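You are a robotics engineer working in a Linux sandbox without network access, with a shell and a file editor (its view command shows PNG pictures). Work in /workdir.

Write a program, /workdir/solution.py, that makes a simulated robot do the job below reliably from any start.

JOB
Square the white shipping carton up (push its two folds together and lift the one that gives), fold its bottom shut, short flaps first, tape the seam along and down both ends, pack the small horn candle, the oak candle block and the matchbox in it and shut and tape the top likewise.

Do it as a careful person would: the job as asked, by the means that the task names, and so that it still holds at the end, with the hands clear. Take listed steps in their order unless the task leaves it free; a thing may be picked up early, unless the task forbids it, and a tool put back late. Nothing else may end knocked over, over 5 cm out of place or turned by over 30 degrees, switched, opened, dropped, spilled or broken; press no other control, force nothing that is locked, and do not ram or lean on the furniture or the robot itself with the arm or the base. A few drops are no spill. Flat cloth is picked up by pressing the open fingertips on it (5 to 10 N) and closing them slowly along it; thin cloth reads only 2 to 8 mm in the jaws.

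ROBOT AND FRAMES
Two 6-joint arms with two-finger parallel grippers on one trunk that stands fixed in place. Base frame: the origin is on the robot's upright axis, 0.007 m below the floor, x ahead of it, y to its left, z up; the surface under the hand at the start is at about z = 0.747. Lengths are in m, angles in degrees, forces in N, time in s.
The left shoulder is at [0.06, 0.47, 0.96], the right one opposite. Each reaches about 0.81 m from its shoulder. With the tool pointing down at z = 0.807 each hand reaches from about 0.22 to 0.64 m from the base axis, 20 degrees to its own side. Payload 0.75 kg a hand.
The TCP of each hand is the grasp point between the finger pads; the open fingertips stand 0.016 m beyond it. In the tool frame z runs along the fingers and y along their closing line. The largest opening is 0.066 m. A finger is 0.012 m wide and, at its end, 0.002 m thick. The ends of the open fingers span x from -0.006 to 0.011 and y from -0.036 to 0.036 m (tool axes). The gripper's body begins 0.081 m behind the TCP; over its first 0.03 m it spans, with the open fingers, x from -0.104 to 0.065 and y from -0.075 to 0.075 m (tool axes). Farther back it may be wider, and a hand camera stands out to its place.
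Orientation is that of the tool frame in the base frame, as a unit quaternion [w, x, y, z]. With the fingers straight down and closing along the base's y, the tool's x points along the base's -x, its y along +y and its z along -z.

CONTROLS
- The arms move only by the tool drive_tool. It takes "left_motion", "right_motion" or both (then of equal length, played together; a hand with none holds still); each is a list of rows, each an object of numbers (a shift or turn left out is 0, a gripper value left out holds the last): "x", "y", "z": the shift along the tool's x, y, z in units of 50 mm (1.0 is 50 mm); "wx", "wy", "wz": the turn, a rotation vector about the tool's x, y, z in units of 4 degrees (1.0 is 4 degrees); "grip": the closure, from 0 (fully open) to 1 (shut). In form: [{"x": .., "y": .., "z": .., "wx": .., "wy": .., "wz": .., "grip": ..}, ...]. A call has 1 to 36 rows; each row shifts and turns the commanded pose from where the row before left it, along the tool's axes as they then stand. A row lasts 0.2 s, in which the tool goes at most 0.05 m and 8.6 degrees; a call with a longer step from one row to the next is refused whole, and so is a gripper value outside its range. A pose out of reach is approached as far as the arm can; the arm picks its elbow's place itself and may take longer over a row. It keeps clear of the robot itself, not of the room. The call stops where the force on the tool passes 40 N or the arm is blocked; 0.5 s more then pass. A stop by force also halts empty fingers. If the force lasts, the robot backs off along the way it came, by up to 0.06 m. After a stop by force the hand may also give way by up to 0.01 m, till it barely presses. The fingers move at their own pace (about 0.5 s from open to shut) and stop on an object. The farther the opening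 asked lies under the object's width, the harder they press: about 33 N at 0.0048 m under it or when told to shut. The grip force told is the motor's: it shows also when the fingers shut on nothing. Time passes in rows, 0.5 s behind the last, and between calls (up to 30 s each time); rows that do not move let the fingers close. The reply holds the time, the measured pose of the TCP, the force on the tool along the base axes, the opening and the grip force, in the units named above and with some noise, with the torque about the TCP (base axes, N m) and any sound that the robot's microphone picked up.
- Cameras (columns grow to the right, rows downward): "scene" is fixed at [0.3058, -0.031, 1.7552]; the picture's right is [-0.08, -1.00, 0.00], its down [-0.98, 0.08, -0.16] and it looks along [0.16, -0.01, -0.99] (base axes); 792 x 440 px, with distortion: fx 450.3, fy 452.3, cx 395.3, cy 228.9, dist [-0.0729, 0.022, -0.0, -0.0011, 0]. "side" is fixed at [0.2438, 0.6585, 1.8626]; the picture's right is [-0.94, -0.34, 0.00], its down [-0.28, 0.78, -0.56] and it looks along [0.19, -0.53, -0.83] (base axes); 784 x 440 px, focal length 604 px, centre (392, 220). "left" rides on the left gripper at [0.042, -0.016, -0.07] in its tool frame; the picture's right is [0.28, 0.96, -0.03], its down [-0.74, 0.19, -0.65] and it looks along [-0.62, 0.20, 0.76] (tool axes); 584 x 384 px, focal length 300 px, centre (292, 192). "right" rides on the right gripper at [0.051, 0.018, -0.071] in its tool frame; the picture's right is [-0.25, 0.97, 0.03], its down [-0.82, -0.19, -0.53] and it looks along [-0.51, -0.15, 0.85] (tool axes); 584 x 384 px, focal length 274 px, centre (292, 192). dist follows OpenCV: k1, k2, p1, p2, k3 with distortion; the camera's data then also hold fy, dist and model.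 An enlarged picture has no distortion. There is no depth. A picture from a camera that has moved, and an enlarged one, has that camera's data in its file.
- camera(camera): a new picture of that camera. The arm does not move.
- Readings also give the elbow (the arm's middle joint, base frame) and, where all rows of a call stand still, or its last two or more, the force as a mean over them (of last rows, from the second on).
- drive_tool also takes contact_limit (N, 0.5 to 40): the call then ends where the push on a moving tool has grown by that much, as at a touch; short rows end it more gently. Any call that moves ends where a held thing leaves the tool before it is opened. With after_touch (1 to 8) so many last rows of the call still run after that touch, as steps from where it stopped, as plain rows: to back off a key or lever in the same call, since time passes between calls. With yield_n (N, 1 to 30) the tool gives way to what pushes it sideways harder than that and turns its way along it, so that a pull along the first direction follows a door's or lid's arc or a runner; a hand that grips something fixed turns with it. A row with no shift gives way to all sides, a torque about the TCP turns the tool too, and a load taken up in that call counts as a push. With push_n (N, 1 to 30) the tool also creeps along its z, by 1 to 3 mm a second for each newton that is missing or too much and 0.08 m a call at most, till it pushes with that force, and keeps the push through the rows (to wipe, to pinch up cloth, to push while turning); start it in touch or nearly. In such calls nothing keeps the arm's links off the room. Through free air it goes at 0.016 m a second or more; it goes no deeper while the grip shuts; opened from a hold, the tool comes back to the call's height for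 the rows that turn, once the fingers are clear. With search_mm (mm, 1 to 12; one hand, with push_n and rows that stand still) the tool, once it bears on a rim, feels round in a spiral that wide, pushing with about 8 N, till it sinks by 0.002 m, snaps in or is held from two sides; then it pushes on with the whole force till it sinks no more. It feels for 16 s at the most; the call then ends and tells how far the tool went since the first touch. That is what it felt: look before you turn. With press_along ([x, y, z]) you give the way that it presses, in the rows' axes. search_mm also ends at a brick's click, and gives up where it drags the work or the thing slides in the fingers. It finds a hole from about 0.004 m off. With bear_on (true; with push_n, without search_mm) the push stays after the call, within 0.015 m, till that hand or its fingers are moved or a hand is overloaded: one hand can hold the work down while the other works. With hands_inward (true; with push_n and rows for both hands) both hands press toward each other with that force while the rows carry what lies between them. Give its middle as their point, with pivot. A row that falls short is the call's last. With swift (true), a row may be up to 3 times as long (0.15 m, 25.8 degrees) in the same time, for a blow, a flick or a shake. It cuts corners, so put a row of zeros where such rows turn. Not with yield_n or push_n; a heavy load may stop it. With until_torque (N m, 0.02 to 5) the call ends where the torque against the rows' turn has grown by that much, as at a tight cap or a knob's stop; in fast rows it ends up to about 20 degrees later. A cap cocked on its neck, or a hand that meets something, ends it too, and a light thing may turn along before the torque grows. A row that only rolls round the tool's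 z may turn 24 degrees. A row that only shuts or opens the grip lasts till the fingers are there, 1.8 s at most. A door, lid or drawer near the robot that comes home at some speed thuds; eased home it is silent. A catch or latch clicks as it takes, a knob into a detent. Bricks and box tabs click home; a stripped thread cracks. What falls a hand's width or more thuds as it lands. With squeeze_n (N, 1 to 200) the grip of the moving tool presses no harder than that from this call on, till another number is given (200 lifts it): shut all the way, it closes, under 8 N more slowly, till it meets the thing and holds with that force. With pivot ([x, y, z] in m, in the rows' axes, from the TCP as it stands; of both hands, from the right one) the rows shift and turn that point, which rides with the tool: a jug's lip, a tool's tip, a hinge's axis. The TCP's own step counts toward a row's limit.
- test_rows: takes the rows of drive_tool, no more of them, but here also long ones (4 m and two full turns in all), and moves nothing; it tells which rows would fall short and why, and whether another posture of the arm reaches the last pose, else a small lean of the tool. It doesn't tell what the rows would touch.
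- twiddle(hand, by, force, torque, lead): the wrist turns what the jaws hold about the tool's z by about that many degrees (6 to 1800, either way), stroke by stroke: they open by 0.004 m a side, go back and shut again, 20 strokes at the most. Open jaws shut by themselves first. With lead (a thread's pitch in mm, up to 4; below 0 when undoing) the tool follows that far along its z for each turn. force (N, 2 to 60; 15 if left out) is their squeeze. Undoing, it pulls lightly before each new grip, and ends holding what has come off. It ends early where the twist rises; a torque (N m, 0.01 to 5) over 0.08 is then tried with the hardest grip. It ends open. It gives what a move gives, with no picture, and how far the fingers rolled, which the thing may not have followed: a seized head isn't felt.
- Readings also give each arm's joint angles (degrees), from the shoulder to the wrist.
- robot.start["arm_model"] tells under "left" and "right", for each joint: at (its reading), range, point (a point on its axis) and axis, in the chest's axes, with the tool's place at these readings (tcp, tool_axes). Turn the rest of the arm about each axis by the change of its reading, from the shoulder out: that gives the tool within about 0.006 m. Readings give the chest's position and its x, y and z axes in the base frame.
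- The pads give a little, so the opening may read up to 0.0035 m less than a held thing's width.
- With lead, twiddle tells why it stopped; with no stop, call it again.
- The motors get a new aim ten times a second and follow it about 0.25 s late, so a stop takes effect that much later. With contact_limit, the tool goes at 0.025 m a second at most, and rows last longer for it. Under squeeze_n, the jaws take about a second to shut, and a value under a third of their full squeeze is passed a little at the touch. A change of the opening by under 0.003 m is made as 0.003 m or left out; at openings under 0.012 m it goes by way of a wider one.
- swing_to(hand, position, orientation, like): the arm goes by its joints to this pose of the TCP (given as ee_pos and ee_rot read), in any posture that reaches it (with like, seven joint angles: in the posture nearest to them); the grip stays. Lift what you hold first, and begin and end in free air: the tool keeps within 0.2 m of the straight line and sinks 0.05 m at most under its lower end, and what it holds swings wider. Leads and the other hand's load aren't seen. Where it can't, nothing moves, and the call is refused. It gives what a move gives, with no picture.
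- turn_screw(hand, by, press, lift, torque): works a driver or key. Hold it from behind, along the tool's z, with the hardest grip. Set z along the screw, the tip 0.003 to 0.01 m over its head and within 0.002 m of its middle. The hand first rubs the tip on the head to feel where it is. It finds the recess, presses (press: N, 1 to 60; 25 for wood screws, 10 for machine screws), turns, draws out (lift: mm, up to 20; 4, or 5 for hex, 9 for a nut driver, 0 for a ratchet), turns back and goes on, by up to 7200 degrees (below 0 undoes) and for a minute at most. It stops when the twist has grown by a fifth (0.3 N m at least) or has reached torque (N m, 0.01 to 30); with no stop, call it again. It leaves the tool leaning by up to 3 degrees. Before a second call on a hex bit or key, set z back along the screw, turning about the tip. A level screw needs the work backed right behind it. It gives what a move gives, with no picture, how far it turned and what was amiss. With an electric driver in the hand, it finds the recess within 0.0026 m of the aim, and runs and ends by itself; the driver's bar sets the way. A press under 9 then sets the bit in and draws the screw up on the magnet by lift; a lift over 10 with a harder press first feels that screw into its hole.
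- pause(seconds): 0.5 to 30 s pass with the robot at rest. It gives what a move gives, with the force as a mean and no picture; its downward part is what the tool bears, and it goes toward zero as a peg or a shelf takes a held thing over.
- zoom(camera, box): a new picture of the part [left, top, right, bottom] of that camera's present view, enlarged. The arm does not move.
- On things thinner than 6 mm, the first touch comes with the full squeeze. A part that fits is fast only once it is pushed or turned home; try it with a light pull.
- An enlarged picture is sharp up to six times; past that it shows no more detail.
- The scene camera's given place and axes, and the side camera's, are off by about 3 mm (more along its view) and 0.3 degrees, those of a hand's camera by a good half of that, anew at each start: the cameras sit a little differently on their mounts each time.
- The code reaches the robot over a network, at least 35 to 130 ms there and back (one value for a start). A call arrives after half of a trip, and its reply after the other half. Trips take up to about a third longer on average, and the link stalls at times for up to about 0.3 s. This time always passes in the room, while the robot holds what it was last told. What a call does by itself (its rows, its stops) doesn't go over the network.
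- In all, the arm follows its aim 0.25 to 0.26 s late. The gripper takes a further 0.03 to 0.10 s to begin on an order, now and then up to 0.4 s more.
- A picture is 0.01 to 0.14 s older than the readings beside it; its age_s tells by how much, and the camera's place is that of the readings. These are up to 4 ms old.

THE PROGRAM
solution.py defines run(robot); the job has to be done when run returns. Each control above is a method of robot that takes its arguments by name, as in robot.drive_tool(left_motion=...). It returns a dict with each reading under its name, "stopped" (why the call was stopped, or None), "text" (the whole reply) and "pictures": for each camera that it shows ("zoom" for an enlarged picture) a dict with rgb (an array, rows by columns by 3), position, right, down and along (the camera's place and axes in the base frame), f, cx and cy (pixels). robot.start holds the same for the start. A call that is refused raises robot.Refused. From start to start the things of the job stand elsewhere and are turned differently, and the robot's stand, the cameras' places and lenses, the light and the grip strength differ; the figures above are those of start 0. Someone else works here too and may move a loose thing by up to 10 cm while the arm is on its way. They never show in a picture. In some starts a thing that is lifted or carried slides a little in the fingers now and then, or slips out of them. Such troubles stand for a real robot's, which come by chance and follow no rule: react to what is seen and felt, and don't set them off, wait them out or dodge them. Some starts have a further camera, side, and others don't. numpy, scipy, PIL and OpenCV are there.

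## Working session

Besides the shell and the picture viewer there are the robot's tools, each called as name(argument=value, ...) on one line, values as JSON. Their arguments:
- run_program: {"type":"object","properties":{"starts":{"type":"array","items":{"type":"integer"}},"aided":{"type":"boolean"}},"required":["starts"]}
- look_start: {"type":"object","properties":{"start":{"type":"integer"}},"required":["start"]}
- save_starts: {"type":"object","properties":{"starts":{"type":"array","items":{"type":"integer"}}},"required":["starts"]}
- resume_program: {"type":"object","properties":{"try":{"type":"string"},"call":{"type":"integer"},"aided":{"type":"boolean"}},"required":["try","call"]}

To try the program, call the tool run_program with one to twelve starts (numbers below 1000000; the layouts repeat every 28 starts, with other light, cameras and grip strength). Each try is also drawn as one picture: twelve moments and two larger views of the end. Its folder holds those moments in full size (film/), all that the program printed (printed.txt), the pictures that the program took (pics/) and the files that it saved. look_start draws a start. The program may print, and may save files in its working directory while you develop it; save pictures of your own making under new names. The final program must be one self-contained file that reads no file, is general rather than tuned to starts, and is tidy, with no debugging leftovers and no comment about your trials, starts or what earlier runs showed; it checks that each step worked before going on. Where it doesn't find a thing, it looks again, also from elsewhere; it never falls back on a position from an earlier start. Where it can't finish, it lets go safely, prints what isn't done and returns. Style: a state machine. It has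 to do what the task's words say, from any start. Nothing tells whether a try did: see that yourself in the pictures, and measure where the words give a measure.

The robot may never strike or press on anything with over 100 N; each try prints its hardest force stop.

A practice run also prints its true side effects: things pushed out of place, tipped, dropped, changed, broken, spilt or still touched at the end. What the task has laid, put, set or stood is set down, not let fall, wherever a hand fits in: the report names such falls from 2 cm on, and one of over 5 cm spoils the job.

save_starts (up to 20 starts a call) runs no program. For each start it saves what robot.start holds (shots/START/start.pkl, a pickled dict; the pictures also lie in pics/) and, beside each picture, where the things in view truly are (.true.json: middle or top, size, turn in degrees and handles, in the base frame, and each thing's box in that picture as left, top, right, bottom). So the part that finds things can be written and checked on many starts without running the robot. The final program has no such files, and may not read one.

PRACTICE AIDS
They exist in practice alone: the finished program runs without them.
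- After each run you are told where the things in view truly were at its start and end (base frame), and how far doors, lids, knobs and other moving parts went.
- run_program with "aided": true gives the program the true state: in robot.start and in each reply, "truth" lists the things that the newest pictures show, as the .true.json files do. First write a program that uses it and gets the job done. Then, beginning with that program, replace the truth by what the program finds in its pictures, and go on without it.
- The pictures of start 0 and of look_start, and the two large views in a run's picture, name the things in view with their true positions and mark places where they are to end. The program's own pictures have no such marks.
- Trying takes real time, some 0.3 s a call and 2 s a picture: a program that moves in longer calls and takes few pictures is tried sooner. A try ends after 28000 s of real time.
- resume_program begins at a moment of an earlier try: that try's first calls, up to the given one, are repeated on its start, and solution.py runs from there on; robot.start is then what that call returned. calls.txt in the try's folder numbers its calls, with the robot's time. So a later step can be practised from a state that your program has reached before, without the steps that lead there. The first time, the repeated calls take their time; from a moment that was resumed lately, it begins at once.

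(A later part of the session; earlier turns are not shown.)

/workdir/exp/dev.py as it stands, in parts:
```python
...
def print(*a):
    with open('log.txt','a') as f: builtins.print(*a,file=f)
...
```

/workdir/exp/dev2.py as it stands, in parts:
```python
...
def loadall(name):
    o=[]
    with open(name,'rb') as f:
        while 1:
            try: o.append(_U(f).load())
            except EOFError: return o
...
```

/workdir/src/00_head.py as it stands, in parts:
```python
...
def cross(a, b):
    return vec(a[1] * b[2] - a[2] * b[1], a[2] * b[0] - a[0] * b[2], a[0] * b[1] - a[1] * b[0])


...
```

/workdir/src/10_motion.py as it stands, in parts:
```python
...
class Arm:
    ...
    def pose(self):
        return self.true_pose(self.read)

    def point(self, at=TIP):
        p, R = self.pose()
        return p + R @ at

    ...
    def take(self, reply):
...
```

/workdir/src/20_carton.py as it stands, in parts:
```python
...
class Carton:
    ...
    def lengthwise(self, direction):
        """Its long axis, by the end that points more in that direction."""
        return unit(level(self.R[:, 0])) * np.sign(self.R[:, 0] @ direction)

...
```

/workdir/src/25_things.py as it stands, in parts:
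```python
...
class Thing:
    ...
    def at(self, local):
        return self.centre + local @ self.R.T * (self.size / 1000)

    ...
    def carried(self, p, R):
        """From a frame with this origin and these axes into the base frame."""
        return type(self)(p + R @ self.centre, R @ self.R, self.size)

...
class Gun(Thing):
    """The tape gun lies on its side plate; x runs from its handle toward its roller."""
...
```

```bash
cd /workdir && sed -n 283,324p src/60_job.py; cat src/40_body.py
```

```text
                x, y, yaw, corner, up, tilt = pose
                carton = self.carton.stood(x, y, yaw).opened(corner)
                return [placed(carton.flap(2 - arm.sign).point(0.052, 0) + Z * (up + higher),
                               leaning(heading(yaw + corner), tilt + steeper), opening, at=PAD) for arm in self.arms]

            pairs = [ways(start, 0.07, 12, 0.028), ways(start, 0.046, 8, 0.028), ways(start, 0, 0, 0.028)]
            pairs += [ways(start + (aloft - start) * t, 0.05 * t * (1 - t)) for t in np.linspace(0, 1, 7)]
            pairs += [ways(aloft + (end - aloft) * t, 0.02 * t) for t in (0.33, 0.67, 1)] + [ways(end)]
            return dict(zip(self.arms, map(list, zip(*pairs))))

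        runs = self.approach(build, (0, 4, 8, 12))
        self.descend(part(runs, 0, 3))
        self.pinch(*self.arms)
        self.move(part(runs, 3, -4))
        self.wait(4)
        self.move(part(runs, -4), 0.08)
        self.leave(0.05, *self.arms)
        self.see_carton(goal.opened(88))
        return self.judge()

    def leave(self, opening, *arms):
        """Opens the jaws and draws them off the flaps."""
        self.jaws(opening, *arms)
        ways = {}
        for arm in arms:
            way = backed(arm.way, 0.055)
            sideways = cross(way.p - arm.shoulder, Z)
            ways[arm] = max((swung(way, way.p, sideways, lean) for lean in (0, 5, 10, 15)),
                            key=lambda option: min(arm.plan([option])[0], 3))
        self.move(ways, 0.1)

    # -- moving the standing carton

    def bring(self, station):
        """Takes the carton by a long flap and swings it round to its place."""
        goal = self.spot(self.carton, station)
        if np.abs(goal.corners() - self.carton.corners()).max() < 0.016:
            return

        def build(arm, side, end, lean):
            flap = self.carton.facing(-(X + Y) * side, LONG)
            R = frame(-flap.along(np.clip(flap.angle, -25, 25)), x=flap.crease * end) @ turn(Y, -lean)


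# ---------------------------------------------------------------- moving

PLATFORM = Box(vec(-0.33, 0, 0.33), np.eye(3), vec(0.5, 1, 0.5))
CLUTTER = 0.075   # nothing that lies on the table is higher
OUTSIDE = -0.56   # the right arm does not swing out beyond its shoulder
BACK = 0.67       # tall things stand at the back of the table


def blend(a, b, t):
    """The way point at the fraction t from a to b; b's point `at` goes straight."""
    R = a.R @ exp_rot(log_rot(a.R.T @ b.R) * t)
    point = (a.p + a.R @ b.at) * (1 - t) + (b.p + b.R @ b.at) * t
    return placed(point, R, b.opening, a.force * (1 - t) + b.force * t, b.at)


def part(runs, first, last=None):
    return {arm: run[first:last] for arm, run in runs.items()}


def closure(opening):
    return float(np.clip(1 - opening / OPEN, 0, 1))


class Body:
    """Turns way points into rows and plays them."""

    def __init__(self, robot):
        self.robot = robot
        self.left, self.right = self.arms = Arm('left'), Arm('right')
        self.table = 0.742
        self.carton, self.heard = None, ''
        self.take(robot.start if 'left_ee_pos' in robot.start else robot.pause(seconds=0.5))
        for arm in self.arms:
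            arm.stand()

    def other(self, arm):
        return self.right if arm is self.left else self.left

    def take(self, reply):
        if 'left_ee_pos' in reply:
            for arm in self.arms:
                arm.take(reply)
        return reply

    def wait(self, seconds):
        self.take(self.robot.pause(seconds=seconds))

    def swing(self, arm, q):
        """Goes to a posture close by, by the joints; tells whether the robot did so."""
        p, R = arm.aim(q, ZERO, TIP)
        x, y, z, w = Rotation.from_matrix(R).as_quat()
        try:
            self.take(self.robot.swing_to(
                hand=arm.name, position=p.tolist(), orientation=[float(v) for v in (w, x, y, z)],
                like=np.insert(np.degrees(q), 2, 0).tolist()))
        except self.robot.Refused:
            return False
        arm.command = p, R
        return True

    def anchor(self, arm):
        """Gives the arm a commanded pose that is known exactly."""
        arm.stand()
        if not self.swing(arm, arm.q):
            arm.command = arm.read_pose

    def move(self, ways, speed=0.14, spin=30, rest=0, **options):
        """Takes the arms in `ways` through their way points, in step with each other."""
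        ways = {arm: w if isinstance(w, list) else [w] for arm, w in ways.items()}
        steps = {arm: [(arm.q, arm.way)] for arm in ways}
        for i in range(max(map(len, ways.values()))):
            legs = {arm: (steps[arm][-1][1], w[min(i, len(w) - 1)]) for arm, w in ways.items()}
            seconds = max(max(norm(b.p - a.p) / speed, norm(b.p - a.p + (b.R - a.R) @ b.at) / speed,
                              angle_between(a.R, b.R) / spin, norm(b.force - a.force) / 20)
                          for a, b in legs.values())
            count = max(1, int(np.ceil(seconds / 0.2 - 0.05)))
            for arm, (a, b) in legs.items():
                for k in range(count):
                    way = blend(a, b, (k + 1) / count)
                    q = arm.solve(way, steps[arm][-1][0])
                    if q is None or abs(q[4]) > 0.3 and np.abs(q - steps[arm][-1][0]).max() > 1.6:
                        raise Trouble('the %s hand cannot reach %s' % (arm.name, np.round(way.p, 3)))
                    steps[arm].append((q, way))
        self.play({arm: s[1:] + s[-1:] * rest for arm, s in steps.items()}, **options)
        for arm in ways:
            arm.q = arm.solve(arm.way, arm.read)

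    def sweep(self, arm, path, opening):
        """Takes the arm through a list of postures."""
        steps, last = [], arm.q
        pace = 1 if arm.grip is None else 0.6
        for a, b in zip([arm.q] + path, path):
            count = int(np.degrees(np.abs(b - a).max()) * 2) + 1
            for k in range(1, count + 1):
                q = a + (b - a) * k / count
                (p, R), (p0, R0) = arm.true_pose(q), arm.true_pose(last)
                if k == count or max(norm(p - p0) / 0.03, angle_between(R, R0) / 6.3, max(abs(q - last)) / 0.16) > pace:
                    steps.append((q, Way(p, R, opening)))
                    last = q
        self.follow(arm, steps)

    def wring(self, arm, run):
        """Turns the wrist over into the posture for a run, while the point `at` goes straight to where that begins."""
        path, at = arm.plan(run)[1], run[0].at
        if not path:
            raise Trouble('the work is out of reach')
        steps, q = [], arm.q
        for t in np.linspace(0, 1, 8 + int(np.abs(path[0] - arm.q).max() / 0.15))[1:]:
            target = blend(arm.way, run[0], min(1, 3 * t))
            q = np.r_[q[:3], (arm.q + (path[0] - arm.q) * t)[3:]]
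            for _ in range(4):
                p, R = arm.true_pose(q)
                point, (joints, axes) = p + R @ at, arm.chain(q)[2:]
                q[:3] += np.linalg.solve(np.cross(axes[:3], point - joints[:3]).T, target.p + target.R @ at - point)
            steps.append((q, Way(*arm.true_pose(q), at=at)))
        self.follow(arm, steps)

    def follow(self, arm, steps):
        """Plays steps in free air, and swings by the joints over those with a straight wrist."""
        def straight(i):
            return abs(steps[i][0][4]) < 0.1 and i < len(steps) - 1

        for skipped, group in itertools.groupby(range(len(steps)), straight):
            group = list(group)
            if not skipped:
                if group[0]:
                    self.swing(arm, steps[group[0]][0])
                self.play({arm: [steps[i] for i in group]})
        if np.abs(arm.read - arm.q).max() > 0.6:
            self.anchor(arm)
            raise Trouble('the %s arm took another posture' % arm.name)

    def play(self, steps, **options):
        """Plays (posture, way point) steps."""
        rows = {arm: [] for arm in steps}
        for i in range(len(next(iter(steps.values())))):
            aims = {arm: arm.aim(s[i][0], s[i][1].force, s[i][1].at) for arm, s in steps.items()}
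            parts = 1 + int(max(max(norm(p - arm.command[0]) / 0.049, angle_between(R, arm.command[1]) / 8.5)
                                for arm, (p, R) in aims.items()))
            for arm, (p, R) in aims.items():
                p0, R0 = arm.command
                spin = log_rot(R0.T @ R) / parts
                arm.command, arm.way = (p, R), steps[arm][i][1]
                for k in range(parts):
                    shift = (R0 @ exp_rot(spin * k)).T @ (p - p0) / parts
                    values = np.r_[shift / 0.05, np.degrees(spin) / 4].tolist()
                    row = dict(zip(('x', 'y', 'z', 'wx', 'wy', 'wz'), values))
                    if arm.way.opening is not None:
                        row['grip'] = closure(arm.way.opening)
                    rows[arm].append(row)
        self.heard = ''
        for first in range(0, len(next(iter(rows.values()))), 36):
            motions = {arm.name + '_motion': r[first:first + 36] for arm, r in rows.items()}
            reply = self.take(self.robot.drive_tool(**motions, **options))
            self.heard += reply['text'].partition('heard:')[2].split('\n')[0]
            if reply['stopped'] or 'out of reach' in reply['text']:
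                for arm in self.arms:
                    self.anchor(arm)
                raise Trouble(reply['stopped'] or 'a pose was out of reach')

    def settle(self, *arms, within=0.0015):
        """Takes out what the free arms still lie off their way points."""
        for _ in range(2):
            off = [arm for arm in arms if norm(arm.point(arm.way.at) - arm.way.p - arm.way.R @ arm.way.at) > within]
            if not off:
                return
            for arm in off:
                arm.bias = np.clip(arm.bias + 0.8 * (arm.read - arm.q), -0.02, 0.02)
                arm.q = arm.read
            self.move({arm: arm.way for arm in off})

    def jaws(self, opening, *arms, **options):
        self.move({arm: arm.way._replace(opening=opening) for arm in arms}, rest=1, **options)

    def slack(self, arm, q):
        """The room that a posture has to spare toward each thing that a travelling arm keeps off."""
        other, balls = self.other(arm), arm.balls(q)
        return vec(box_gap(balls[7:], [PLATFORM]) - 0.015,
                   np.min(balls[:, 2] - balls[:, 3]) - self.table - CLUTTER,
                   np.min(balls[:, 1] - balls[:, 3]) - OUTSIDE,
                   BACK - np.max(balls[:, 0] + balls[:, 3]),
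                   box_gap(balls, self.carton and self.carton.boxes) - 0.025,
                   ball_gap(balls, other.balls(other.q)) - 0.03,
                   ball_gap(balls[:10], balls[14:]) - 0.005)

    def route(self, arm, goal):
        """Postures by which the arm gets to the posture `goal` without touching anything."""
        ends = [(arm.balls(q), self.slack(arm, q)) for q in (arm.q, goal)]

        def clear(q):
            balls = arm.balls(q)
            needed = np.min([slack + 0.12 * np.abs(balls - end).max() for end, slack in ends], axis=0)
            return np.all(self.slack(arm, q) > np.minimum(needed, 0) - 0.004)

        def length(*path):
            return sum(np.abs(arm.balls(a) - arm.balls(b)).max() + 0.05 * norm(a - b) for a, b in zip(path, path[1:]))

        def passable(*path):
            return all(clear(a + (b - a) * t) for a, b in zip(path, path[1:])
                       for t in np.linspace(0, 1, int(length(a, b) / 0.02) + 3)[1:-1])

        if passable(arm.q, goal):
            return [goal]
        dice = np.random.default_rng(0)
        trees, routes = ([[arm.q]], [[goal]]), []
        for attempt in range(600):
            a, b = (tree[dice.integers(len(tree))][-1] for tree in trees)
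            near = a + (b - a) * np.clip(dice.uniform(-0.4, 1.4), 0, 1)
            p, R = arm.true_pose(near)
            spread = min(0.05 + attempt / 500, 0.15)
            via = arm.solve(Way(p + (dice.normal(size=3) * 0.7 + Z * 0.7 - R[:, 2] * 0.5) * spread,
                                exp_rot(dice.normal(size=3) * spread * 2.5) @ R), near)
            if via is None or not clear(via):
                continue
            links = []
            for tree in trees:
                nearest = tree[:1] + sorted(tree[1:], key=lambda path: norm(path[-1] - via))[:3]
                link = next((path + [via] for path in nearest if passable(path[-1], via)), None)
                if link:
                    tree.append(link)
                    links.append(link)
            if len(links) == 2:
                routes.append(links[0] + links[1][-2::-1])
            if len(routes) > 5 - attempt / 15 and routes:
                return min(routes, key=lambda path: length(*path))[1:]
        raise Trouble('the %s arm finds no free way' % arm.name)

    def travel(self, arm, goal, opening=None):
        arm.bias = np.zeros(6)
        self.sweep(arm, self.route(arm, goal), opening)

    def retire(self, arm):
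        self.travel(arm, arm.postures(Way(vec(0.4, -0.4 * arm.sign, 1.02), leaning(X, 15)))[0])

    def reach(self, runs):
        """Takes the arms through free air to where their runs begin, in postures that suit the whole runs."""
        paths = {arm: arm.plan(run)[1] for arm, run in runs.items()}
        if not all(paths.values()):
            raise Trouble('the work is out of reach')

        def gap(arm):
            other = self.other(arm)
            return min(ball_gap(arm.balls(q), other.balls(other.q)) for q in paths[arm][:1 if other in runs else None])

        order = sorted(runs, key=gap, reverse=True)
        if gap(order[0]) < 0.06 and not self.other(order[0]).busy:
            self.retire(self.other(order[0]))
        for arm in order:
            self.travel(arm, paths[arm][0], runs[arm][0].opening)
```

```bash
cd /workdir && sed -n 84,207p src/30_vision.py; sed -n 128,157p src/25_things.py; cat exp/nw2.py; cat exp/nw.txt
```

```text
    def blurred(self, sigma):
        return cv2.GaussianBlur(cv2.transform(cv2.LUT(self.rgb, LOGARITHM), CONTRAST), (0, 0), sigma)

    def edges(self, shape, spread):
        """Looks for each visible stroke of a shape's outline, about `spread` metres to either side.

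        Gives the strokes' indices, their normals, where their middles are seen and how clearly.
        """
        strokes = shape.outline(self.eye)
        pixels = self.project(strokes)
        chord = pixels[:, -1] - pixels[:, 0]
        length = np.linalg.norm(chord, axis=1)
        index = np.flatnonzero(shape.visible(strokes, self.eye) & self.shows(strokes).all(axis=1) & (length > 3))
        if not len(index):
            return index, np.zeros((0, 2)), np.zeros((0, 2)), np.zeros(0)
        pixels, normal = pixels[index], (chord[:, ::-1] * [1, -1])[index] / length[index, None]
        width = max(1.0, spread * self.focal[0] / norm(strokes[index].mean(axis=(0, 1)) - self.eye))
        blur = float(np.clip(2 ** np.round(np.log2(width / 5)), 0.7, 4))
        steps = np.arange(-np.ceil(4 * width / blur) - 4, np.ceil(4 * width / blur) + 5) * blur / 2
        grid = pixels[:, :, None] + steps[:, None] * normal[:, None, None]
        profile = sample(self.blurred(blur), grid).mean(axis=1)
        free = sample(self.free, grid).min(axis=1) > 0.99
        change = profile[:, 6:] - profile[:, :-6]
        ink = np.broadcast_to(shape.ink, (len(strokes), 3))[index, None]
        size = np.linalg.norm(change, axis=2) * np.where(np.sum(change * ink, axis=2) < 0, 0.3, 1)
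        before, here, after = size[:, :-2], size[:, 1:-1], size[:, 2:]
        peak = (here >= before) & (here > after) & free[:, :-8] & free[:, 8:]
        strength = peak * here ** 2 / (here ** 2 + 0.12 ** 2)
        offset = steps[4:-4] + blur / 4 * (after - before) / np.maximum(2 * here - before - after, 1e-6) * peak
        best = np.arange(len(index)), np.argmax(strength * np.exp(-0.5 * (offset / width) ** 2), axis=1)
        return index, normal, pixels.mean(axis=1) + offset[best][:, None] * normal, strength[best]


Fit = namedtuple('Fit', 'shape support count error')


def fit(views, build, sigma, spread):
    """Moves the shape build(x) onto the edges in the views; x has the prior spread `sigma`.

    Gives the shape, the share of its visible outline that is borne out, how many strokes
    that outline has, and how unsure x remains.
    """
    sigma = np.array(sigma, float)
    x = np.zeros(len(sigma))

    def misfit(values):
        shape = build(values * sigma)
        return np.concatenate([
            np.sum((view.project(shape.outline(view.place())[index]).mean(axis=1) - seen) * normal, axis=1)
            for view, (index, normal, seen, _) in zip(views, found)])

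    for reach in np.r_[np.geomspace(spread, 0.001, int(2.5 * np.log(spread / 0.001)) + 2), 0.001]:
        shape = build(x * sigma)
        scales = [view.focal[0] / norm(view.place() - shape.centre) for view in views]
        found = [view.edges(shape, reach) for view in views]
        strength = np.concatenate([f[3] for f in found])
        noise = np.concatenate([np.full(len(f[0]), np.hypot(0.4, 0.4 * reach * s)) for f, s in zip(found, scales)])
        residual = misfit(x) / noise
        jacobian = np.column_stack([(misfit(x + d * 0.01) / noise - residual) / 0.01 for d in np.eye(len(x))])
        step = np.zeros(len(x))
        for _ in range(6):
            weighted = jacobian.T * strength / (1 + (residual + jacobian @ step) ** 2) / 2
            information = weighted @ jacobian + np.eye(len(x))
            step = -np.linalg.solve(information, weighted @ residual + x)
        x = x + step
    support = np.sum(strength / (1 + (residual + jacobian @ step) ** 4 / 30)) / max(len(strength), 1)
    return Fit(build(x * sigma), support, len(strength), np.sqrt(np.diag(np.linalg.inv(information))) * sigma)


def best_fit(fits):
    return max(fits, key=lambda found: found.support)


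def calibrate(views, carton):
    """Finds the arms' and the cameras' errors from their views of the flat carton."""
    carriers = list(dict.fromkeys(view.carrier for view in views))
    priors = [ARM_ERRORS if isinstance(c, Arm) else np.repeat([0.004, 0.006], 3) for c in carriers]
    sigma = [vec(0.03, 0.03, 0.015, 6, 0.3)] + priors

    def build(x):
        place, *errors = np.split(x, np.cumsum([len(s) for s in sigma])[:-1])
        for carrier, error in zip(carriers, errors):
            carrier.error = error
        return Carton.lying(carton.centre + place[:3], bearing(carton.R[:, 0]) + place[3], carton.corner + place[4])

    return fit(views, build, np.concatenate(sigma), 0.03)


def fit_carton(views, carton, spread, loose=1.0, aloft=False):
    """Fits the carton's pose; `loose` tells how far its walls and flaps may have swung."""
    folds = np.full((2, 4), 3.0)
    folds[carton.upper] = 10
    folds[carton.folds.min(axis=1) > 80] = 0.3
    rocking = vec(0.002, 1.5, 1.5) * (4 if aloft else 1)
    return fit(views, carton.nudged, np.r_[spread * 2, spread * 2, rocking, 8, 6 * loose, folds.ravel() * loose], spread)


def refold(views, found):
    """Tries whether the upper flaps of a standing carton fit better at quite other angles."""
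    if abs(found.shape.R[2, 2]) > 0.9 and not found.shape.shut:
        for walls, angle in itertools.product([LONG, SHORT, *zip(LONG + SHORT)], (-8, 45, 88)):
            if all(abs(angle - found.shape.flap(wall).angle) > 22 for wall in walls):
                other = fit_carton(views, found.shape.folded(walls, angle), 0.012)
                if other.support > found.support + 0.025:
                    found = other
    return found


def tape_gaps(views, middle, along, across):
    """The share of the line middle +- along, on a face of the carton, that the views show to be bare of tape."""
    grid = middle + np.linspace(-1, 1, 21)[:, None, None] * along + np.linspace(-0.06, 0.06, 25)[:, None] * across
    votes = np.zeros(len(grid))
    for view in views:
        if unit(view.place() - middle) @ cross(unit(along), across) > 0.3:
            warmth = sample(view.blurred(0.7), view.project(grid)) @ [0, 1, 1]
            taped = np.mean(warmth[:, 9:16] > np.percentile(warmth, 30) + 0.3, axis=1) > 0.6
            votes += view.shows(grid[:, 6:19]).all(axis=1) * np.where(taped, 1, -1)
    return np.mean(votes < 0)


# A plan of the table, in which things are searched for.
CELL = 0.003
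PLAN = np.stack(np.meshgrid(np.arange(0.14, 0.8, CELL), np.arange(-0.85, 0.9, CELL), 0, indexing='ij'), -1)[:, :, 0]

        return [(rectangle(32, 19, 22, [5, 3]), PALE), (rectangle(37.5, 24, 22, [4, 3]), PLAIN)]


class Gun(Thing):
    """The tape gun lies on its side plate; x runs from its handle toward its roller."""

    name, breadth, fingertips, size_spread = 'tape gun', 24, (10, 11), 0.001
    squeeze, weight, balance = 200, 4.5, vec(62, 5, 29)
    lean = 38   # so taken, the handle's tail bears on the hand and the gun cannot droop
    roll, roller = vec(77, 27, 0), vec(183.5, -34, 0)
    shell = np.array([(x, 0, 29, 16) for x in range(-97, 12, 20)]
                     + [(77 + 29 * cos(a), 27 + 29 * sin(a), 29, 27) for a in range(0, 360, 45)]
                     + [(x, y, z, 13) for x, y in ((183, -34), (165, -45), (160, -15)) for z in (15, 43)]
                     + [(134, -13, 29, 25), (97, -28, 29, 20)])

    def parts(self, eye):
        view = unit((eye - Z * 29) * (Y + Z))
        handle = flanks([(x, 0, 29, 6 + 6 * abs(view[2]) + 11 * abs(view[1])) for x in (-106, 8)], eye, 7)
        drums = [flanks([(*centre + Z * z, radius) for z in (8, 50)], eye, 2) for centre, radius in ((self.roll, 54), (self.roller, 12))]
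        return [(ring(self.roll + Z * 53, 37.5, 14), RED), (handle, RED), (np.vstack(drums), PLAIN),
                (ring(self.roll + Z * 53, 54, 14), PLAIN), (ring(self.roller + Z * 53, 12, 6), DARK)]

    def visible(self, strokes, eye):
        """Seen edge-on or from the side plate, the hub and the far halves of the rims are hidden."""
        facing = np.sum(np.cross(strokes[:, -1] - strokes[:, 0], self.R[:, 2]) * (eye - strokes[:, 2]), axis=1) > 0
        facing[:14], facing[14:-20] = False, True
        return facing | (unit(eye - self.at(self.roll + Z * 53)) @ self.R[:, 2] > 0.1)


GOODS = Horn, Block, Matchbox
s=job; RUN,IDX,STEEP,DEPTH,H=eval(open('/workdir/exp/nw.txt').read())
views,g0,g,_,t,off,C=loadall(f'/workdir/runs/{RUN}/guns.pkl')[IDX]
g=g0; s.right.grip=g; s.carton=C.folded(range(4),90); s.left.busy=True; s.state='x'
s.move({s.left:s.left.way._replace(force=-Z*20,at=HEEL)})
u=C.lengthwise(X); F=np.array([u,cross(Z,u),Z]); arm=s.right
st=s.homeward_run(STEEP,-20,DEPTH)[arm][6:12]
def note(tag):
    h=s.heard; rec.camera(camera='scene'); t=rec.truth[TN[Gun]]; G=g.carried(*arm.pose())
    c,hd=vec(*t['centre'])+s.off,vec(*t['handles'][0])+s.off
    e1=turn(G.R[:,2],-np.degrees(np.arctan2(17,95)))@unit(c-hd); R=frame(G.R[:,2],x=e1); ro=c+e1*.1415-R[:,1]*.051
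    log(tag,'aim',mm(F@(arm.way.p+arm.way.R@arm.way.at-C.lid)),'read',mm(F@(G.at(Gun.roller+Z*29)-C.lid)),'true',mm(F@(ro-C.lid)),'F',(F@arm.force).round(),'T',(F@arm.torque).round(2),'w',arm.width,h)

def shot(n):
    s.move({arm:[s.rolling(-150,20,-45),s.rolling(-100,45,-10)]},.08); s.wait(.5)
    vs=s.room_views(C.lid-u*.11,.1); cv2.imwrite(f'n{n}.jpg',np.hstack([cv2.resize(v.rgb[...,::-1],(500,280)) for v in vs]))
for n,(a,b) in enumerate(((-34,-48),(-40,-6))):
    st=s.stroke((-142,24,-46),vec(-126,a,STEEP),vec(-126,b,STEEP))
    s.move({arm:st[:2]},.08); s.settle(arm); note('hover')
    s.move({arm:st[2:4]},.04); note('press'); s.move({arm:st[4]},.04); note('end'); s.move({arm:st[5]},.04); shot(n)
'062_start180',2,-66,48,1.15
```

```bash
cd /workdir; cat tools/tapelog.py; cat tools/dryall.sh
```

```text
exec(open('/workdir/tools/env.py').read())
for run in sys.argv[1:]:
    L=loadall(f'/workdir/runs/{run}/rec.pkl')
    for views,g0,g,(p,R),t,off,C in loadall(f'/workdir/runs/{run}/guns.pkl'):
        arm=[a for a,_,_ in views[0].postures][1]; u=C.lengthwise(X); F=np.array([u,cross(Z,u),Z]); out=[]; q=arm.read.copy()
        for i0,l in enumerate(L):
            if 'left_ee_pos' in l[2]:
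                arm.take(l[2])
                if np.abs(arm.read-q).max()<.002: break
        for i in range(i0,min(len(L),i0+130)):
            if L[i][0]!='drive_tool': continue
            p0=arm.read.copy(); arm.take(L[i][2])
            if np.abs(p0-arm.read).max()<.001: continue
            r=F@(arm.point(g.at(Gun.roller+Z*29))-C.lid); h=L[i][2]['text'].partition('heard:')[2].split('\n')[0].replace('rip','r').replace('snap','S').replace(', ','').strip()
            e=F@g.carried(*arm.pose()).R[:,0]; tilt=np.degrees(np.arctan2(-e[0],-e[2]))
            touch=abs(r[0])<.133 and r[2]<0 or abs(r[0])<.11 and r[2]<.017
            if h or touch: out.append(f"{i%100}:{r[0]*1e3:.0f},{r[2]*1e3:.0f}"+(f"/{tilt:.0f}°{h}" if h else '')+(f"w{arm.width*1e3:.1f}" if arm.width>.0226 else ''))
            if r[2]>.09 and r[0]<0: break
        print(run,i0,round(arm.squeeze),' '.join(out))
cd /workdir; python3 tools/dry.py `seq 0 13` > /tmp/a.txt 2>&1 & python3 tools/dry.py `seq 14 27` > /tmp/b.txt 2>&1; wait
cat /tmp/a.txt /tmp/b.txt | sed -E 's/(align|clear) \{jump: -99\} \[[^]]*\] -?[0-9]+\]( \|)?//g' | grep -vE '^[0-9]+ [0-9]+ s *$' | grep -v 'is packed' | cut -c1-300
```

```bash
cd /workdir && cat exp/j1.py; ls runs | tail -30; python3 tools/tapelog.py 058 062 2>&1 | cut -c1-200 | head -70
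```

```text
AID=set(open('/workdir/exp/aid.txt').read().split())
def mm(v): return (np.asarray(v)*1e3).round().astype(int)
def cdiff(C,T): return f"d{mm(C.centre-T.centre)} r{np.degrees(log_rot(C.R@T.R.T)).round().astype(int)} c{C.corner-T.corner:.0f} f{(C.folds-T.folds)[T.upper].round().astype(int)}"
class Dev(Job):
    off=ZERO; state=''
    def say(s,*a): log(f'{s.robot.n} t{s.robot.clock:.0f}',*a)
    def true(s,guess):
        T=truecarton(s.robot,guess); return T and T.moved(np.eye(3),ZERO,s.off)
    def look_round(s):
        super().look_round(); T=s.true(s.carton)
        if T is None and 'c' in s.robot.truth: m=s.robot.moved; s.robot.moved=-1; T=s.true(s.carton); s.robot.moved=m
        if T: s.off=s.carton.centre-T.centre
        s.say('flat',cs(s.carton),'off',mm(s.off),'table',round(s.table,4),list(s.stands))
    def recognise(s,views,guesses):
        f=super().recognise(views,guesses); T=s.true(f.shape); dump((s.state,'see',views,guesses,T,f.shape,s.table),'sights.pkl')
        if f.support<.47 or T and (norm(T.centre-f.shape.centre)>.01 or np.abs(T.folds-f.shape.folds)[T.upper].max()>15): s.say('  POOR',s.state,round(f.support,2),T and cdiff(f.shape,T))
        s.say(' see',cs(T or f.shape),f'{f.support:.2f}/{f.count}',cdiff(f.shape,T) if T else '')
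        return f._replace(shape=T) if T and 'carton' in AID else f
    def hand_views(s,*a): s.hv=super().hand_views(*a); return list(s.hv)
    def room_views(s,*a): s.rv=super().room_views(*a); return list(s.rv)
    def glance(s,*arms):
        g=s.carton
        if 'carton' in AID: s.hand_views(*arms); s.room_views(g.centre)
        else: super().glance(*arms)
        T=s.true(s.carton); dump((s.state,'glance',s.hv+s.rv,[g],T,s.carton,s.table),'sights.pkl')
        if T and 'carton' in AID: s.carton=T
        if np.abs(g.corners()-s.carton.corners()).max()>.004: s.say(' glance moved',cdiff(s.carton,g),cdiff(s.carton,T) if T else '')
    def thing_note(s,tag,kind):
        t=s.robot.truth.get(TN[kind]); a=s.things[kind]
        if t and norm(a.centre-truething(kind,t).centre-s.off)<.006 and tag!='refind': return
        s.say(' ',tag,kind.__name__,mm(a.centre),round(bearing(a.R[:,0])),tdiff(a,truething(kind,t),s.off) if t else '')
    def see_thing(s,kind,arm):
        g=s.things[kind]; ok=super().see_thing(kind,arm); dump((kind,s.hv+s.rv,g,s.things[kind],s.robot.truth.get(TN[kind]),s.off),'things.pkl')
        if s.robot.truth: s.thing_note('close',kind)
        if not ok: s.say('  unseen',kind.__name__)
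        return ok
    def see_tape(s):
        ok=super().see_tape(); dump((s.sighting+s.hv,s.carton),'tapes.pkl'); s.say(' TAPED' if ok else ' NOT TAPED'); return ok
    def find(s,kind,near=None):
        super().find(kind,near)
        if s.robot.truth or near is not None: s.thing_note('find' if near is None else 'refind',kind)
    def choose(s,build,options,but=None):
        r=super().choose(build,options,but)
        import sys
        if sys._getframe(1).f_code.co_name=='approach' and r[0]<0: s.say('  tight',round(r[0]),[getattr(o,'name',o) for o in r[1]])
        return r
    def play(s,*a,**k):
        super().play(*a,**k)
        if 'probe' in AID and s.state=='tape' and s.left.busy and s.robot.truth:
            s.robot.camera(camera='scene'); t=s.robot.truth.get(TN[Gun]); T=s.true(s.carton); P=getattr(s,'probed',None) or s.carton; s.probed=T or P
            if T and norm(level(T.centre-P.centre))>.002 or s.right.width>.0226: s.say('  probe w',s.right.width,t and s.gunerr(t),T and cdiff(T,s.carton))
        else: s.probed=None
    def feel(s,runs):
        f=super().feel(runs); o=[round(1e3*float((f[a][0].p-runs[a][0].p)@unit(runs[a][0].force)),1) for a in runs]
        if max(map(abs,o))>3.5: s.say('  felt',o)
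        return f
    def see_gun(s,*a):
        g=s.right.grip; super().see_gun(*a); p,R=s.right.pose()
        t=s.robot.truth.get(TN[Gun]); dump((s.hv+s.rv,g,s.right.grip,(p,R),t,s.off,s.carton),'guns.pkl'); n=s.right.grip
        s.say(' gun seen',mm((n.centre-g.centre)@g.R),'roller',mm((n.at(Gun.roller)-g.at(Gun.roller))@g.R),t and s.gunerr(t))
    def gunerr(s,t):
        G=s.right.grip.carried(*s.right.pose())
        return [((vec(*p)+s.off-G.centre)@G.R*1e3-l).round().astype(int).tolist() for p,l in((t['centre'],(42,17,29)),(t['handles'][0],(-53,0,29)))]
    def swing(s,arm,q):
        ok=super().swing(arm,q)
        if not ok: s.say('  swing refused')
        return ok
def run(robot):
    rec=Rec(robot); name='take_stock'
    if robot.start.get('clock',0)>0:
        job,name=next((j,n) for f in sorted(glob.glob('/workdir/runs/*_start'+os.getcwd().split('start')[-1]+'/state_*.pkl'),key=lambda f:(abs(float(f.split('_')[-1][:-4])-robot.start['clock']))) for j,n in loadall(f)); job.robot=rec
        job.wait(.5)
        for a in job.arms: job.anchor(a)
        for k,v in dict(homes={},option=None,failures=Counter(),lost={},cleared=False).items(): job.__dict__.setdefault(k,v)
        for x in AID:
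            if x.startswith('x_'):
                try: exec(open(f'/workdir/exp/{x[2:]}.py').read(),dict(globals(),job=job,rec=rec))
                except Exception: log(traceback.format_exc()[-700:])
                return
    else: job=Dev(rec)
    state=getattr(job,name); fails=0
    while state:
        job.attempts[job.attempt(state)]+=1
        if job.attempts[job.attempt(state)]>ATTEMPTS.get(state.__name__,4): state=job.give_up
        name=job.state=state.__name__
        if 'stop_'+name in AID: break
        job.say(name)
        if name!='take_stock':
            keep=job.survey; job.survey=[v for v in keep[:4]]; dump((job,name),f'state_{rec.n}_{name}_{rec.clock}.pkl'); job.survey=keep
        try: state=state()
        except Trouble as e:
            job.say('TROUBLE',str(e)[:150],[f.name for f in traceback.extract_tb(e.__traceback__)][2:]); fails+=1
            if fails>7 or 'once' in AID: break
            state=job.recover
        except Exception: log(traceback.format_exc()[-700:]); break
    job.say('END')
053_start120
053_start129
053_start139
054_start115
055_start115
056_start115
057_start129
058_start140
058_start141
058_start146
058_start147
058_start148
058_start149
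059_start170
059_start171
059_start172
059_start173
059_start185
059_start193
060_start173
060_start185
061_start185
062_start178
062_start179
062_start180
062_start181
062_start183
062_start195
063_start180
064_start180
Traceback (most recent call last):
  File "/workdir/tools/tapelog.py", line 3, in <module>
    L=loadall(f'/workdir/runs/{run}/rec.pkl')
  File "/workdir/exp/dev2.py", line 17, in loadall
    with open(name,'rb') as f:
         ~~~~^^^^^^^^^^^
FileNotFoundError: [Errno 2] No such file or directory: '/workdir/runs/058/rec.pkl'
```

```bash
cd /workdir && echo probe > exp/aid.txt && python3 tools/tapelog.py 058_start140 058_start141 058_start147 062_start178 062_start179 062_start181 062_start183 2>&1 | cut -c1-330 | head -30; cat tools/tapes.py
```

```text
058_start140 295 33 13:140,-8/49°rr 21:35,21/-0°rrr 36:-106,20/-26°rrrr 44:-143,-57/-74°rr 46:-121,109/-45°S
058_start140 655 32 73:141,-9/48°rr 81:37,21/-0°rrr 0:-107,22/-20°rrrr 6:-139,-56/-67°rrSr 8:-119,111/-45°S
058_start141 325 32 39:139,-8/48°rr 47:37,24/-0°rrr 64:-108,23/-20°rrrr 68:-141,-58/-74°rr 70:-118,110/-45°S
058_start141 679 33 98:141,-7/48°rr 6:36,23/-0°rrr 25:-106,28/-20°rrrr 33:-138,-49/-66°rr 35:-119,110/-45°S
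058_start147 291 33 10:141,-5/48°r 18:37,24/-0°rrr 33:-105,22/-26°rrrr 39:-140,-57/-75°rr 41:-117,110/-46°S
058_start147 642 33 56:140,-8/48°rr 64:37,23/-0°rrr 83:-105,25/-20°rrrr 89:-139,-47/-66°rr 91:-119,112/-45°S
062_start178 295 20 19:111,22/9°r 21:59,19/4°rSw27.3 23:41,31/5°rw24.9 42:6,-19 43:-88,13w27.0 45:18,-26 46:-96,15w24.6
062_start178 416 0 
062_start178 480 0 
062_start178 537 0 
062_start179 313 22 29:141,-7/48°r 37:35,24/-0°rrr 56:-105,19/-20°rrrr 62:-136,-56/-75°rw23.2 64:-118,110/-46°Sw22.8
062_start179 672 22 89:143,-8/48°r 95:33,23/-0°Sr 12:-102,20/-20°Srrrrr 18:-136,-57/-63°rw24.2 20:-114,110/-45°Sw24.1
062_start179 762 22 77:141,-11/48°r 85:36,24/-1°rr 2:-109,25/-25°Srrrr 8:-142,-45/-67°rw23.0 10:-118,111/-45°Sw22.8
062_start179 854 22 75:143,-9/48°rSrSr 83:39,23/-0°rrr 98:-106,22/-26°rrrr 6:-141,-46/-67°rrw23.2 8:-119,110/-45°Sw23.2
062_start179 951 22 71:145,-7/47°rSrSr 79:36,22/0°rrrr 98:-108,22/-26°rrS
062_start181 361 29 78:142,-8/48°r 86:38,23/-0°rrr 1:-106,19/-20°rrrr 9:-142,-56/-75°rr 11:-120,112/-45°S
062_start181 764 29 82:140,-7/48°rr 86:35,24/0°rrr 5:-105,24/-20°rrrr 11:-142,-45/-70°rrSr 13:-120,115/-45°S
062_start183 310 34 28:139,-6/49°rr 36:36,23/6°rrr 55:-105,21/-20°rrrr 63:-139,-59/-74°rr 65:-119,109/-45°S
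062_start183 661 33 76:140,-7/48°rr 84:36,25/-0°rrr 1:-105,25/-20°rrrr 5:-139,-48/-66°rr 7:-118,111/-45°S
exec(open('/workdir/tools/env.py').read())
ims=[]
for r in sorted(sum((glob.glob(f'/workdir/runs/{a}*') for a in sys.argv[1:]),[])):
    if not os.path.exists(r+'/tapes.pkl'): continue
    for vs,c in loadall(r+'/tapes.pkl'):
        u=c.lengthwise(X); a=cross(Z,u); P=[]
        for O,e2,r2,n in ((c.lid+u*.114,Z,(-.075,0),u),(c.lid,-u,(-.114,.114),Z),(c.lid-u*.114,-Z,(0,.075),-u)):
            mid=O+e2*np.mean(r2); v=max(vs,key=lambda v:unit(v.place()-mid)@n*(v.shows(np.array([[O+e2*r2[0]*.9,mid,O+e2*r2[1]*.9]])).mean()**2+.01))
            P+=[rect(v,O,-a,e2,(-.05,.05),r2,.001,False),np.zeros((2,100,3),np.uint8)]
        im=np.vstack(P); cv2.putText(im,r.split('start')[1]+'BT'[c.upper],(0,200),0,.4,(255,0,0)); ims.append(im)
mont(ims,min(len(ims),16))
```

```bash
cd /workdir && cat exp/aid.txt && python3 tools/tapes.py 058 062
```

```text
probe
```

View /workdir/v/a.jpg

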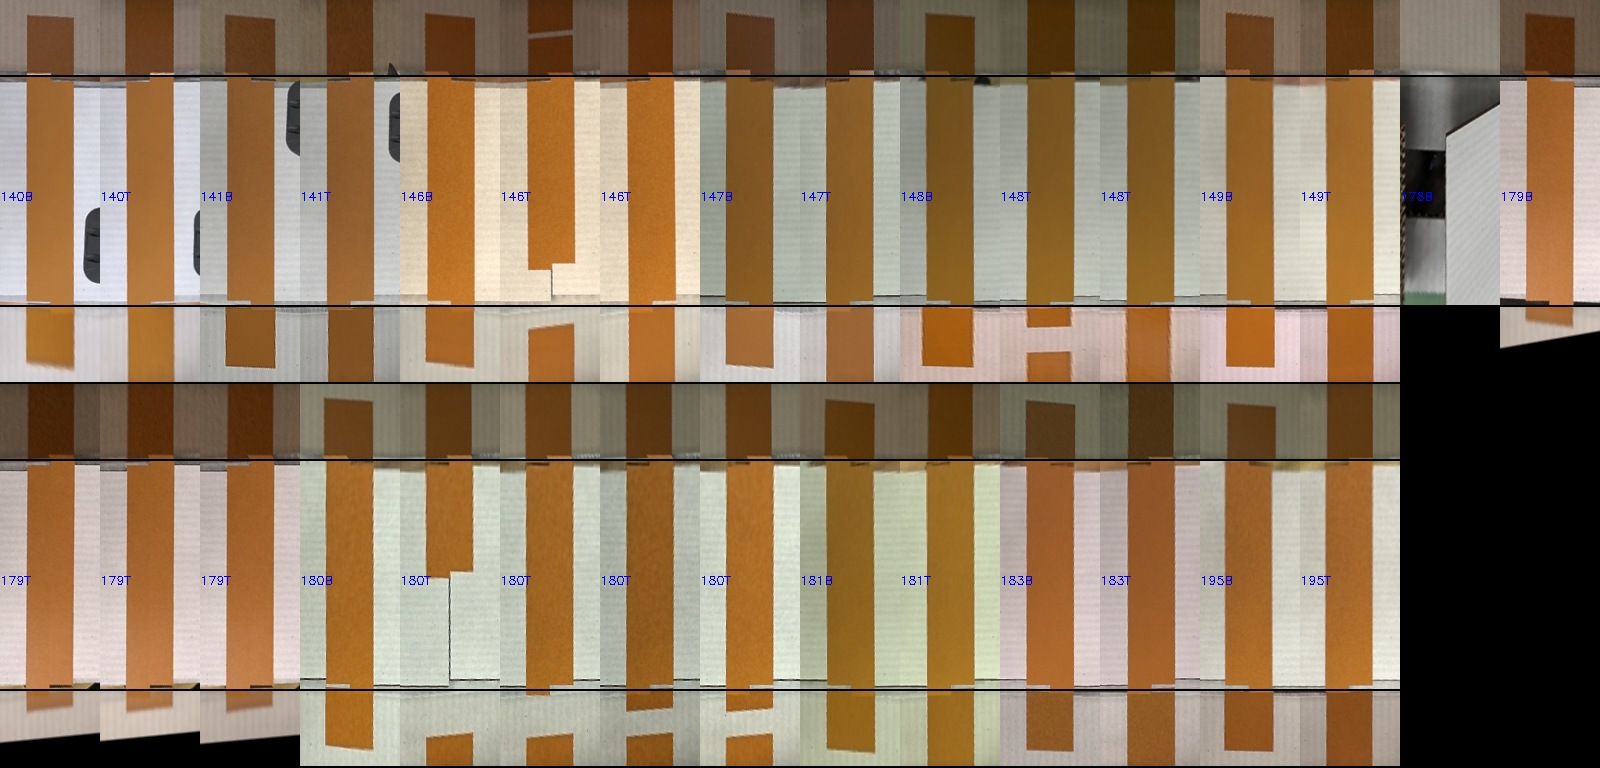

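```bash
cd /workdir && grep -A40 " tape$" runs/062_start178/log.txt | cut -c1-220 | head -50; python3 - <<'E'
exec(open('/workdir/tools/env.py').read())
run='062_start178'
L=loadall(f'/workdir/runs/{run}/rec.pkl')
views,g0,g,(p,R),t,off,C=loadall(f'/workdir/runs/{run}/guns.pkl')[0]
arm=[a for a,_,_ in views[0].postures][1]; u=C.lengthwise(X); F=np.array([u,cross(Z,u),Z])
for i in range(300,326):
    if L[i][0]!='drive_tool': continue
    arm.take(L[i][2])
    r=F@(arm.point(g.at(Gun.roller+Z*29))-C.lid); e=F@g.carried(*arm.pose()).R[:,0]
    print(i,len(L[i][1].get('right_motion',[])),(r*1e3).round(),round(np.degrees(np.arctan2(-e[0],-e[2]))),arm.width,L[i][2]['text'].partition('heard:')[2].split('\n')[0])
E
```

```text
278 t478 tape
299 t513  gun seen [-8  0  1] roller [-10  -8  -7] [[8, 5, -3], [10, 0, -1]]
  ! 319 heard: rip
  ! 321 heard: rip, snap
322 t546   probe w 0.0273 [[6, 16, -1], [18, -13, -4]] d[-1 -2  0] r[0 0 0] c-0 f[0 0 0 0]
  ! 323 heard: rip
324 t549   probe w 0.0249 [[11, 14, 0], [19, -8, -5]] d[-19  21   0] r[ 0  0 -1] c1 f[-37   0  -4   0]
326 t552   probe w 0.0235 [[13, 10, 2], [19, -5, -4]] d[-23  32   0] r[ 0  0 -4] c3 f[-37   0  -5   0]
328 t555   probe w 0.0223 [[15, 7, 3], [19, -2, -3]] d[-28  37   0] r[ 0  0 -5] c-0 f[-39   0   0   0]
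341 t572   probe w 0.0223 [[23, 8, 3], [26, 0, 1]] d[-58  80   0] r[  0   0 -24] c-0 f[-53   3   0   1]
344 t584   probe w 0.027 [[14, 24, 14], [30, -9, -8]] d[-58  82   0] r[  0   0 -25] c-0 f[-56   2   0   0]
347 t597   probe w 0.0246 [[26, 20, 19], [38, -3, -5]] d[-69  90   0] r[  0   0 -28] c-0 f[-49   3   0   1]
351 t601   probe w 0.0229 [[41, 11, -12], [47, 1, 9]] d[-69  90   0] r[  0   0 -28] c-0 f[-24   3   0   1]
353 t602   probe w 0.0229 [[41, 12, -11], [47, 0, 9]] d[-69  90   0] r[  0   0 -28] c-0 f[-24   3   0   1]
355 t606   probe w 0.0275 [[35, 26, -9], [47, 2, 9]] d[-70  90   0] r[  0   0 -28] c-0 f[-5  3  0  1]
357 t611   probe w 0.0275 [[38, 26, -7], [49, 3, 11]] d[-70  89   0] r[  0   0 -28] c-0 f[-6  3  0  1]
359 t616   probe w 0.0275 [[40, 28, -7], [50, 4, 11]] d[-70  89   0] r[  0   0 -28] c-0 f[-6  3  0  1]
361 t620   probe w 0.0217 [[51, 3, -5], [55, 4, 12]] d[-68  90   0] r[  0   0 -28] c-0 f[-37   3   0   1]
376 t649   POOR tape 0.48 d[0 0 0] r[ -1   0 180] c0 f[37  0 37  0]
376 t649  see [338   8 870] y-69 th88 [53 90 53 90  0  0 -1 -1] 0.48/133 d[0 0 0] r[ -1   0 180] c0 f[37  0 37  0]
379 t656  NOT TAPED
386 t661  see [338   8 870] y-69 th88 [53 90 53 90  0  0 -1 -1] 0.59/257 d[ 1  0 -1] r[0 0 0] c0 f[0 0 1 1]
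386 t661 tape
390 t673   close Gun [ 462 -526  746] 17 [-51.1   4.2   1.4] y0.7 k1.000
390 t673   unseen Gun
394 t678   refind Gun [ 512 -516  745] 16 [ 0.  -0.1  0.4] y-0.1 k1.000
420 t716  gun seen [1 0 0] roller [ 1  0 -4] [[-3, 1, 0], [0, 1, 0]]
428 t723 TROUBLE the right hand cannot reach [ 0.41  -0.169  1.164] ['lay', 'move']
428 t723 recover
433 t735   swing refused
  ! 434 right hand out of reach, approached as far as the arm can: row 4 (row 4: joint 4 at its end (1 is at the shoulder); short by 0.016 m and 7.0 degrees)
436 t738 TROUBLE a pose was out of reach ['let_go', 'put_back', 'put', 'reach', 'travel', 'sweep', 'follow', 'play', 'play']
436 t738 recover
453 t762   POOR recover 0.45 d[1 0 0] r[ 0 -1  0] c-0 f[37  0 37  0]
453 t762  see [336  12 870] y-69 th90 [53 90 53 90  0  0  0 -1] 0.45/183 d[1 0 0] r[ 0 -1  0] c-0 f[37  0 37  0]
460 t774   POOR recover 0.5 d[ 1 -1 -1] r[ 0 -1  0] c1 f[37  0 37  0]
460 t774  see [336  12 871] y-69 th90 [53 90 53 90  0  0 -2 -1] 0.50/234 d[ 1 -1 -1] r[ 0 -1  0] c1 f[37  0 37  0]
460 t774 tape
485 t808  gun seen [-1  0  0] roller [-1 -1 -3] [[-2, 1, 0], [-1, 1, 0]]
494 t817 TROUBLE the right hand cannot reach [ 0.412 -0.179  1.156] ['lay', 'move']
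494 t817 recover
512 t851   POOR recover 0.45 d[ 1  0 -1] r[ 0 -1  0] c-0 f[37  0 37  0]
512 t851  see [333  16 870] y-69 th90 [53 90 53 90  0  0  1 -1] 0.45/182 d[ 1  0 -1] r[ 0 -1  0] c-0 f[37  0 37  0]
519 t864   POOR recover 0.49 d[ 1  0 -1] r[ 0 -1  0] c0 f[37  0 37  0]
519 t864  see [333  16 871] y-69 th90 [53 90 53 90  0  0 -2 -1] 0.49/232 d[ 1  0 -1] r[ 0 -1  0] c0 f[37  0 37  0]
519 t864 tape
542 t897  gun seen [2 0 0] roller [ 2 -1 -5] [[-2, 1, -1], [-1, 1, -1]]
549 t904 TROUBLE the right hand cannot reach [ 0.409 -0.174  1.156] ['lay', 'move']
549 t904 recover
567 t939   POOR recover 0.49 d[ 1  0 -1] r[ 0 -1  0] c1 f[37  0 37  0]
300 0 [ 66.   9. 115.] 28 0.022 
305 0 [ 66.   9. 115.] 28 0.022 
306 0 [ 66.   9. 115.] 28 0.022 
307 0 [139.   1. -55.] 48 0.022 
309 0 [139.   1.  -6.] 48 0.0226 
311 0 [140.   1.  -7.] 48 0.0226 
313 0 [140.   1.  -7.] 48 0.0226 
315 0 [105.   2.  29.] 10 0.022 
317 0 [109.  -0.  26.] 9 0.022 
319 0 [111.  -0.  22.] 9 0.022  rip
321 0 [59. -4. 19.] 4 0.0273  rip, snap
323 0 [41.  1. 31.] 5 0.0249  rip
325 0 [40.  1. 31.] 5 0.0235 
```

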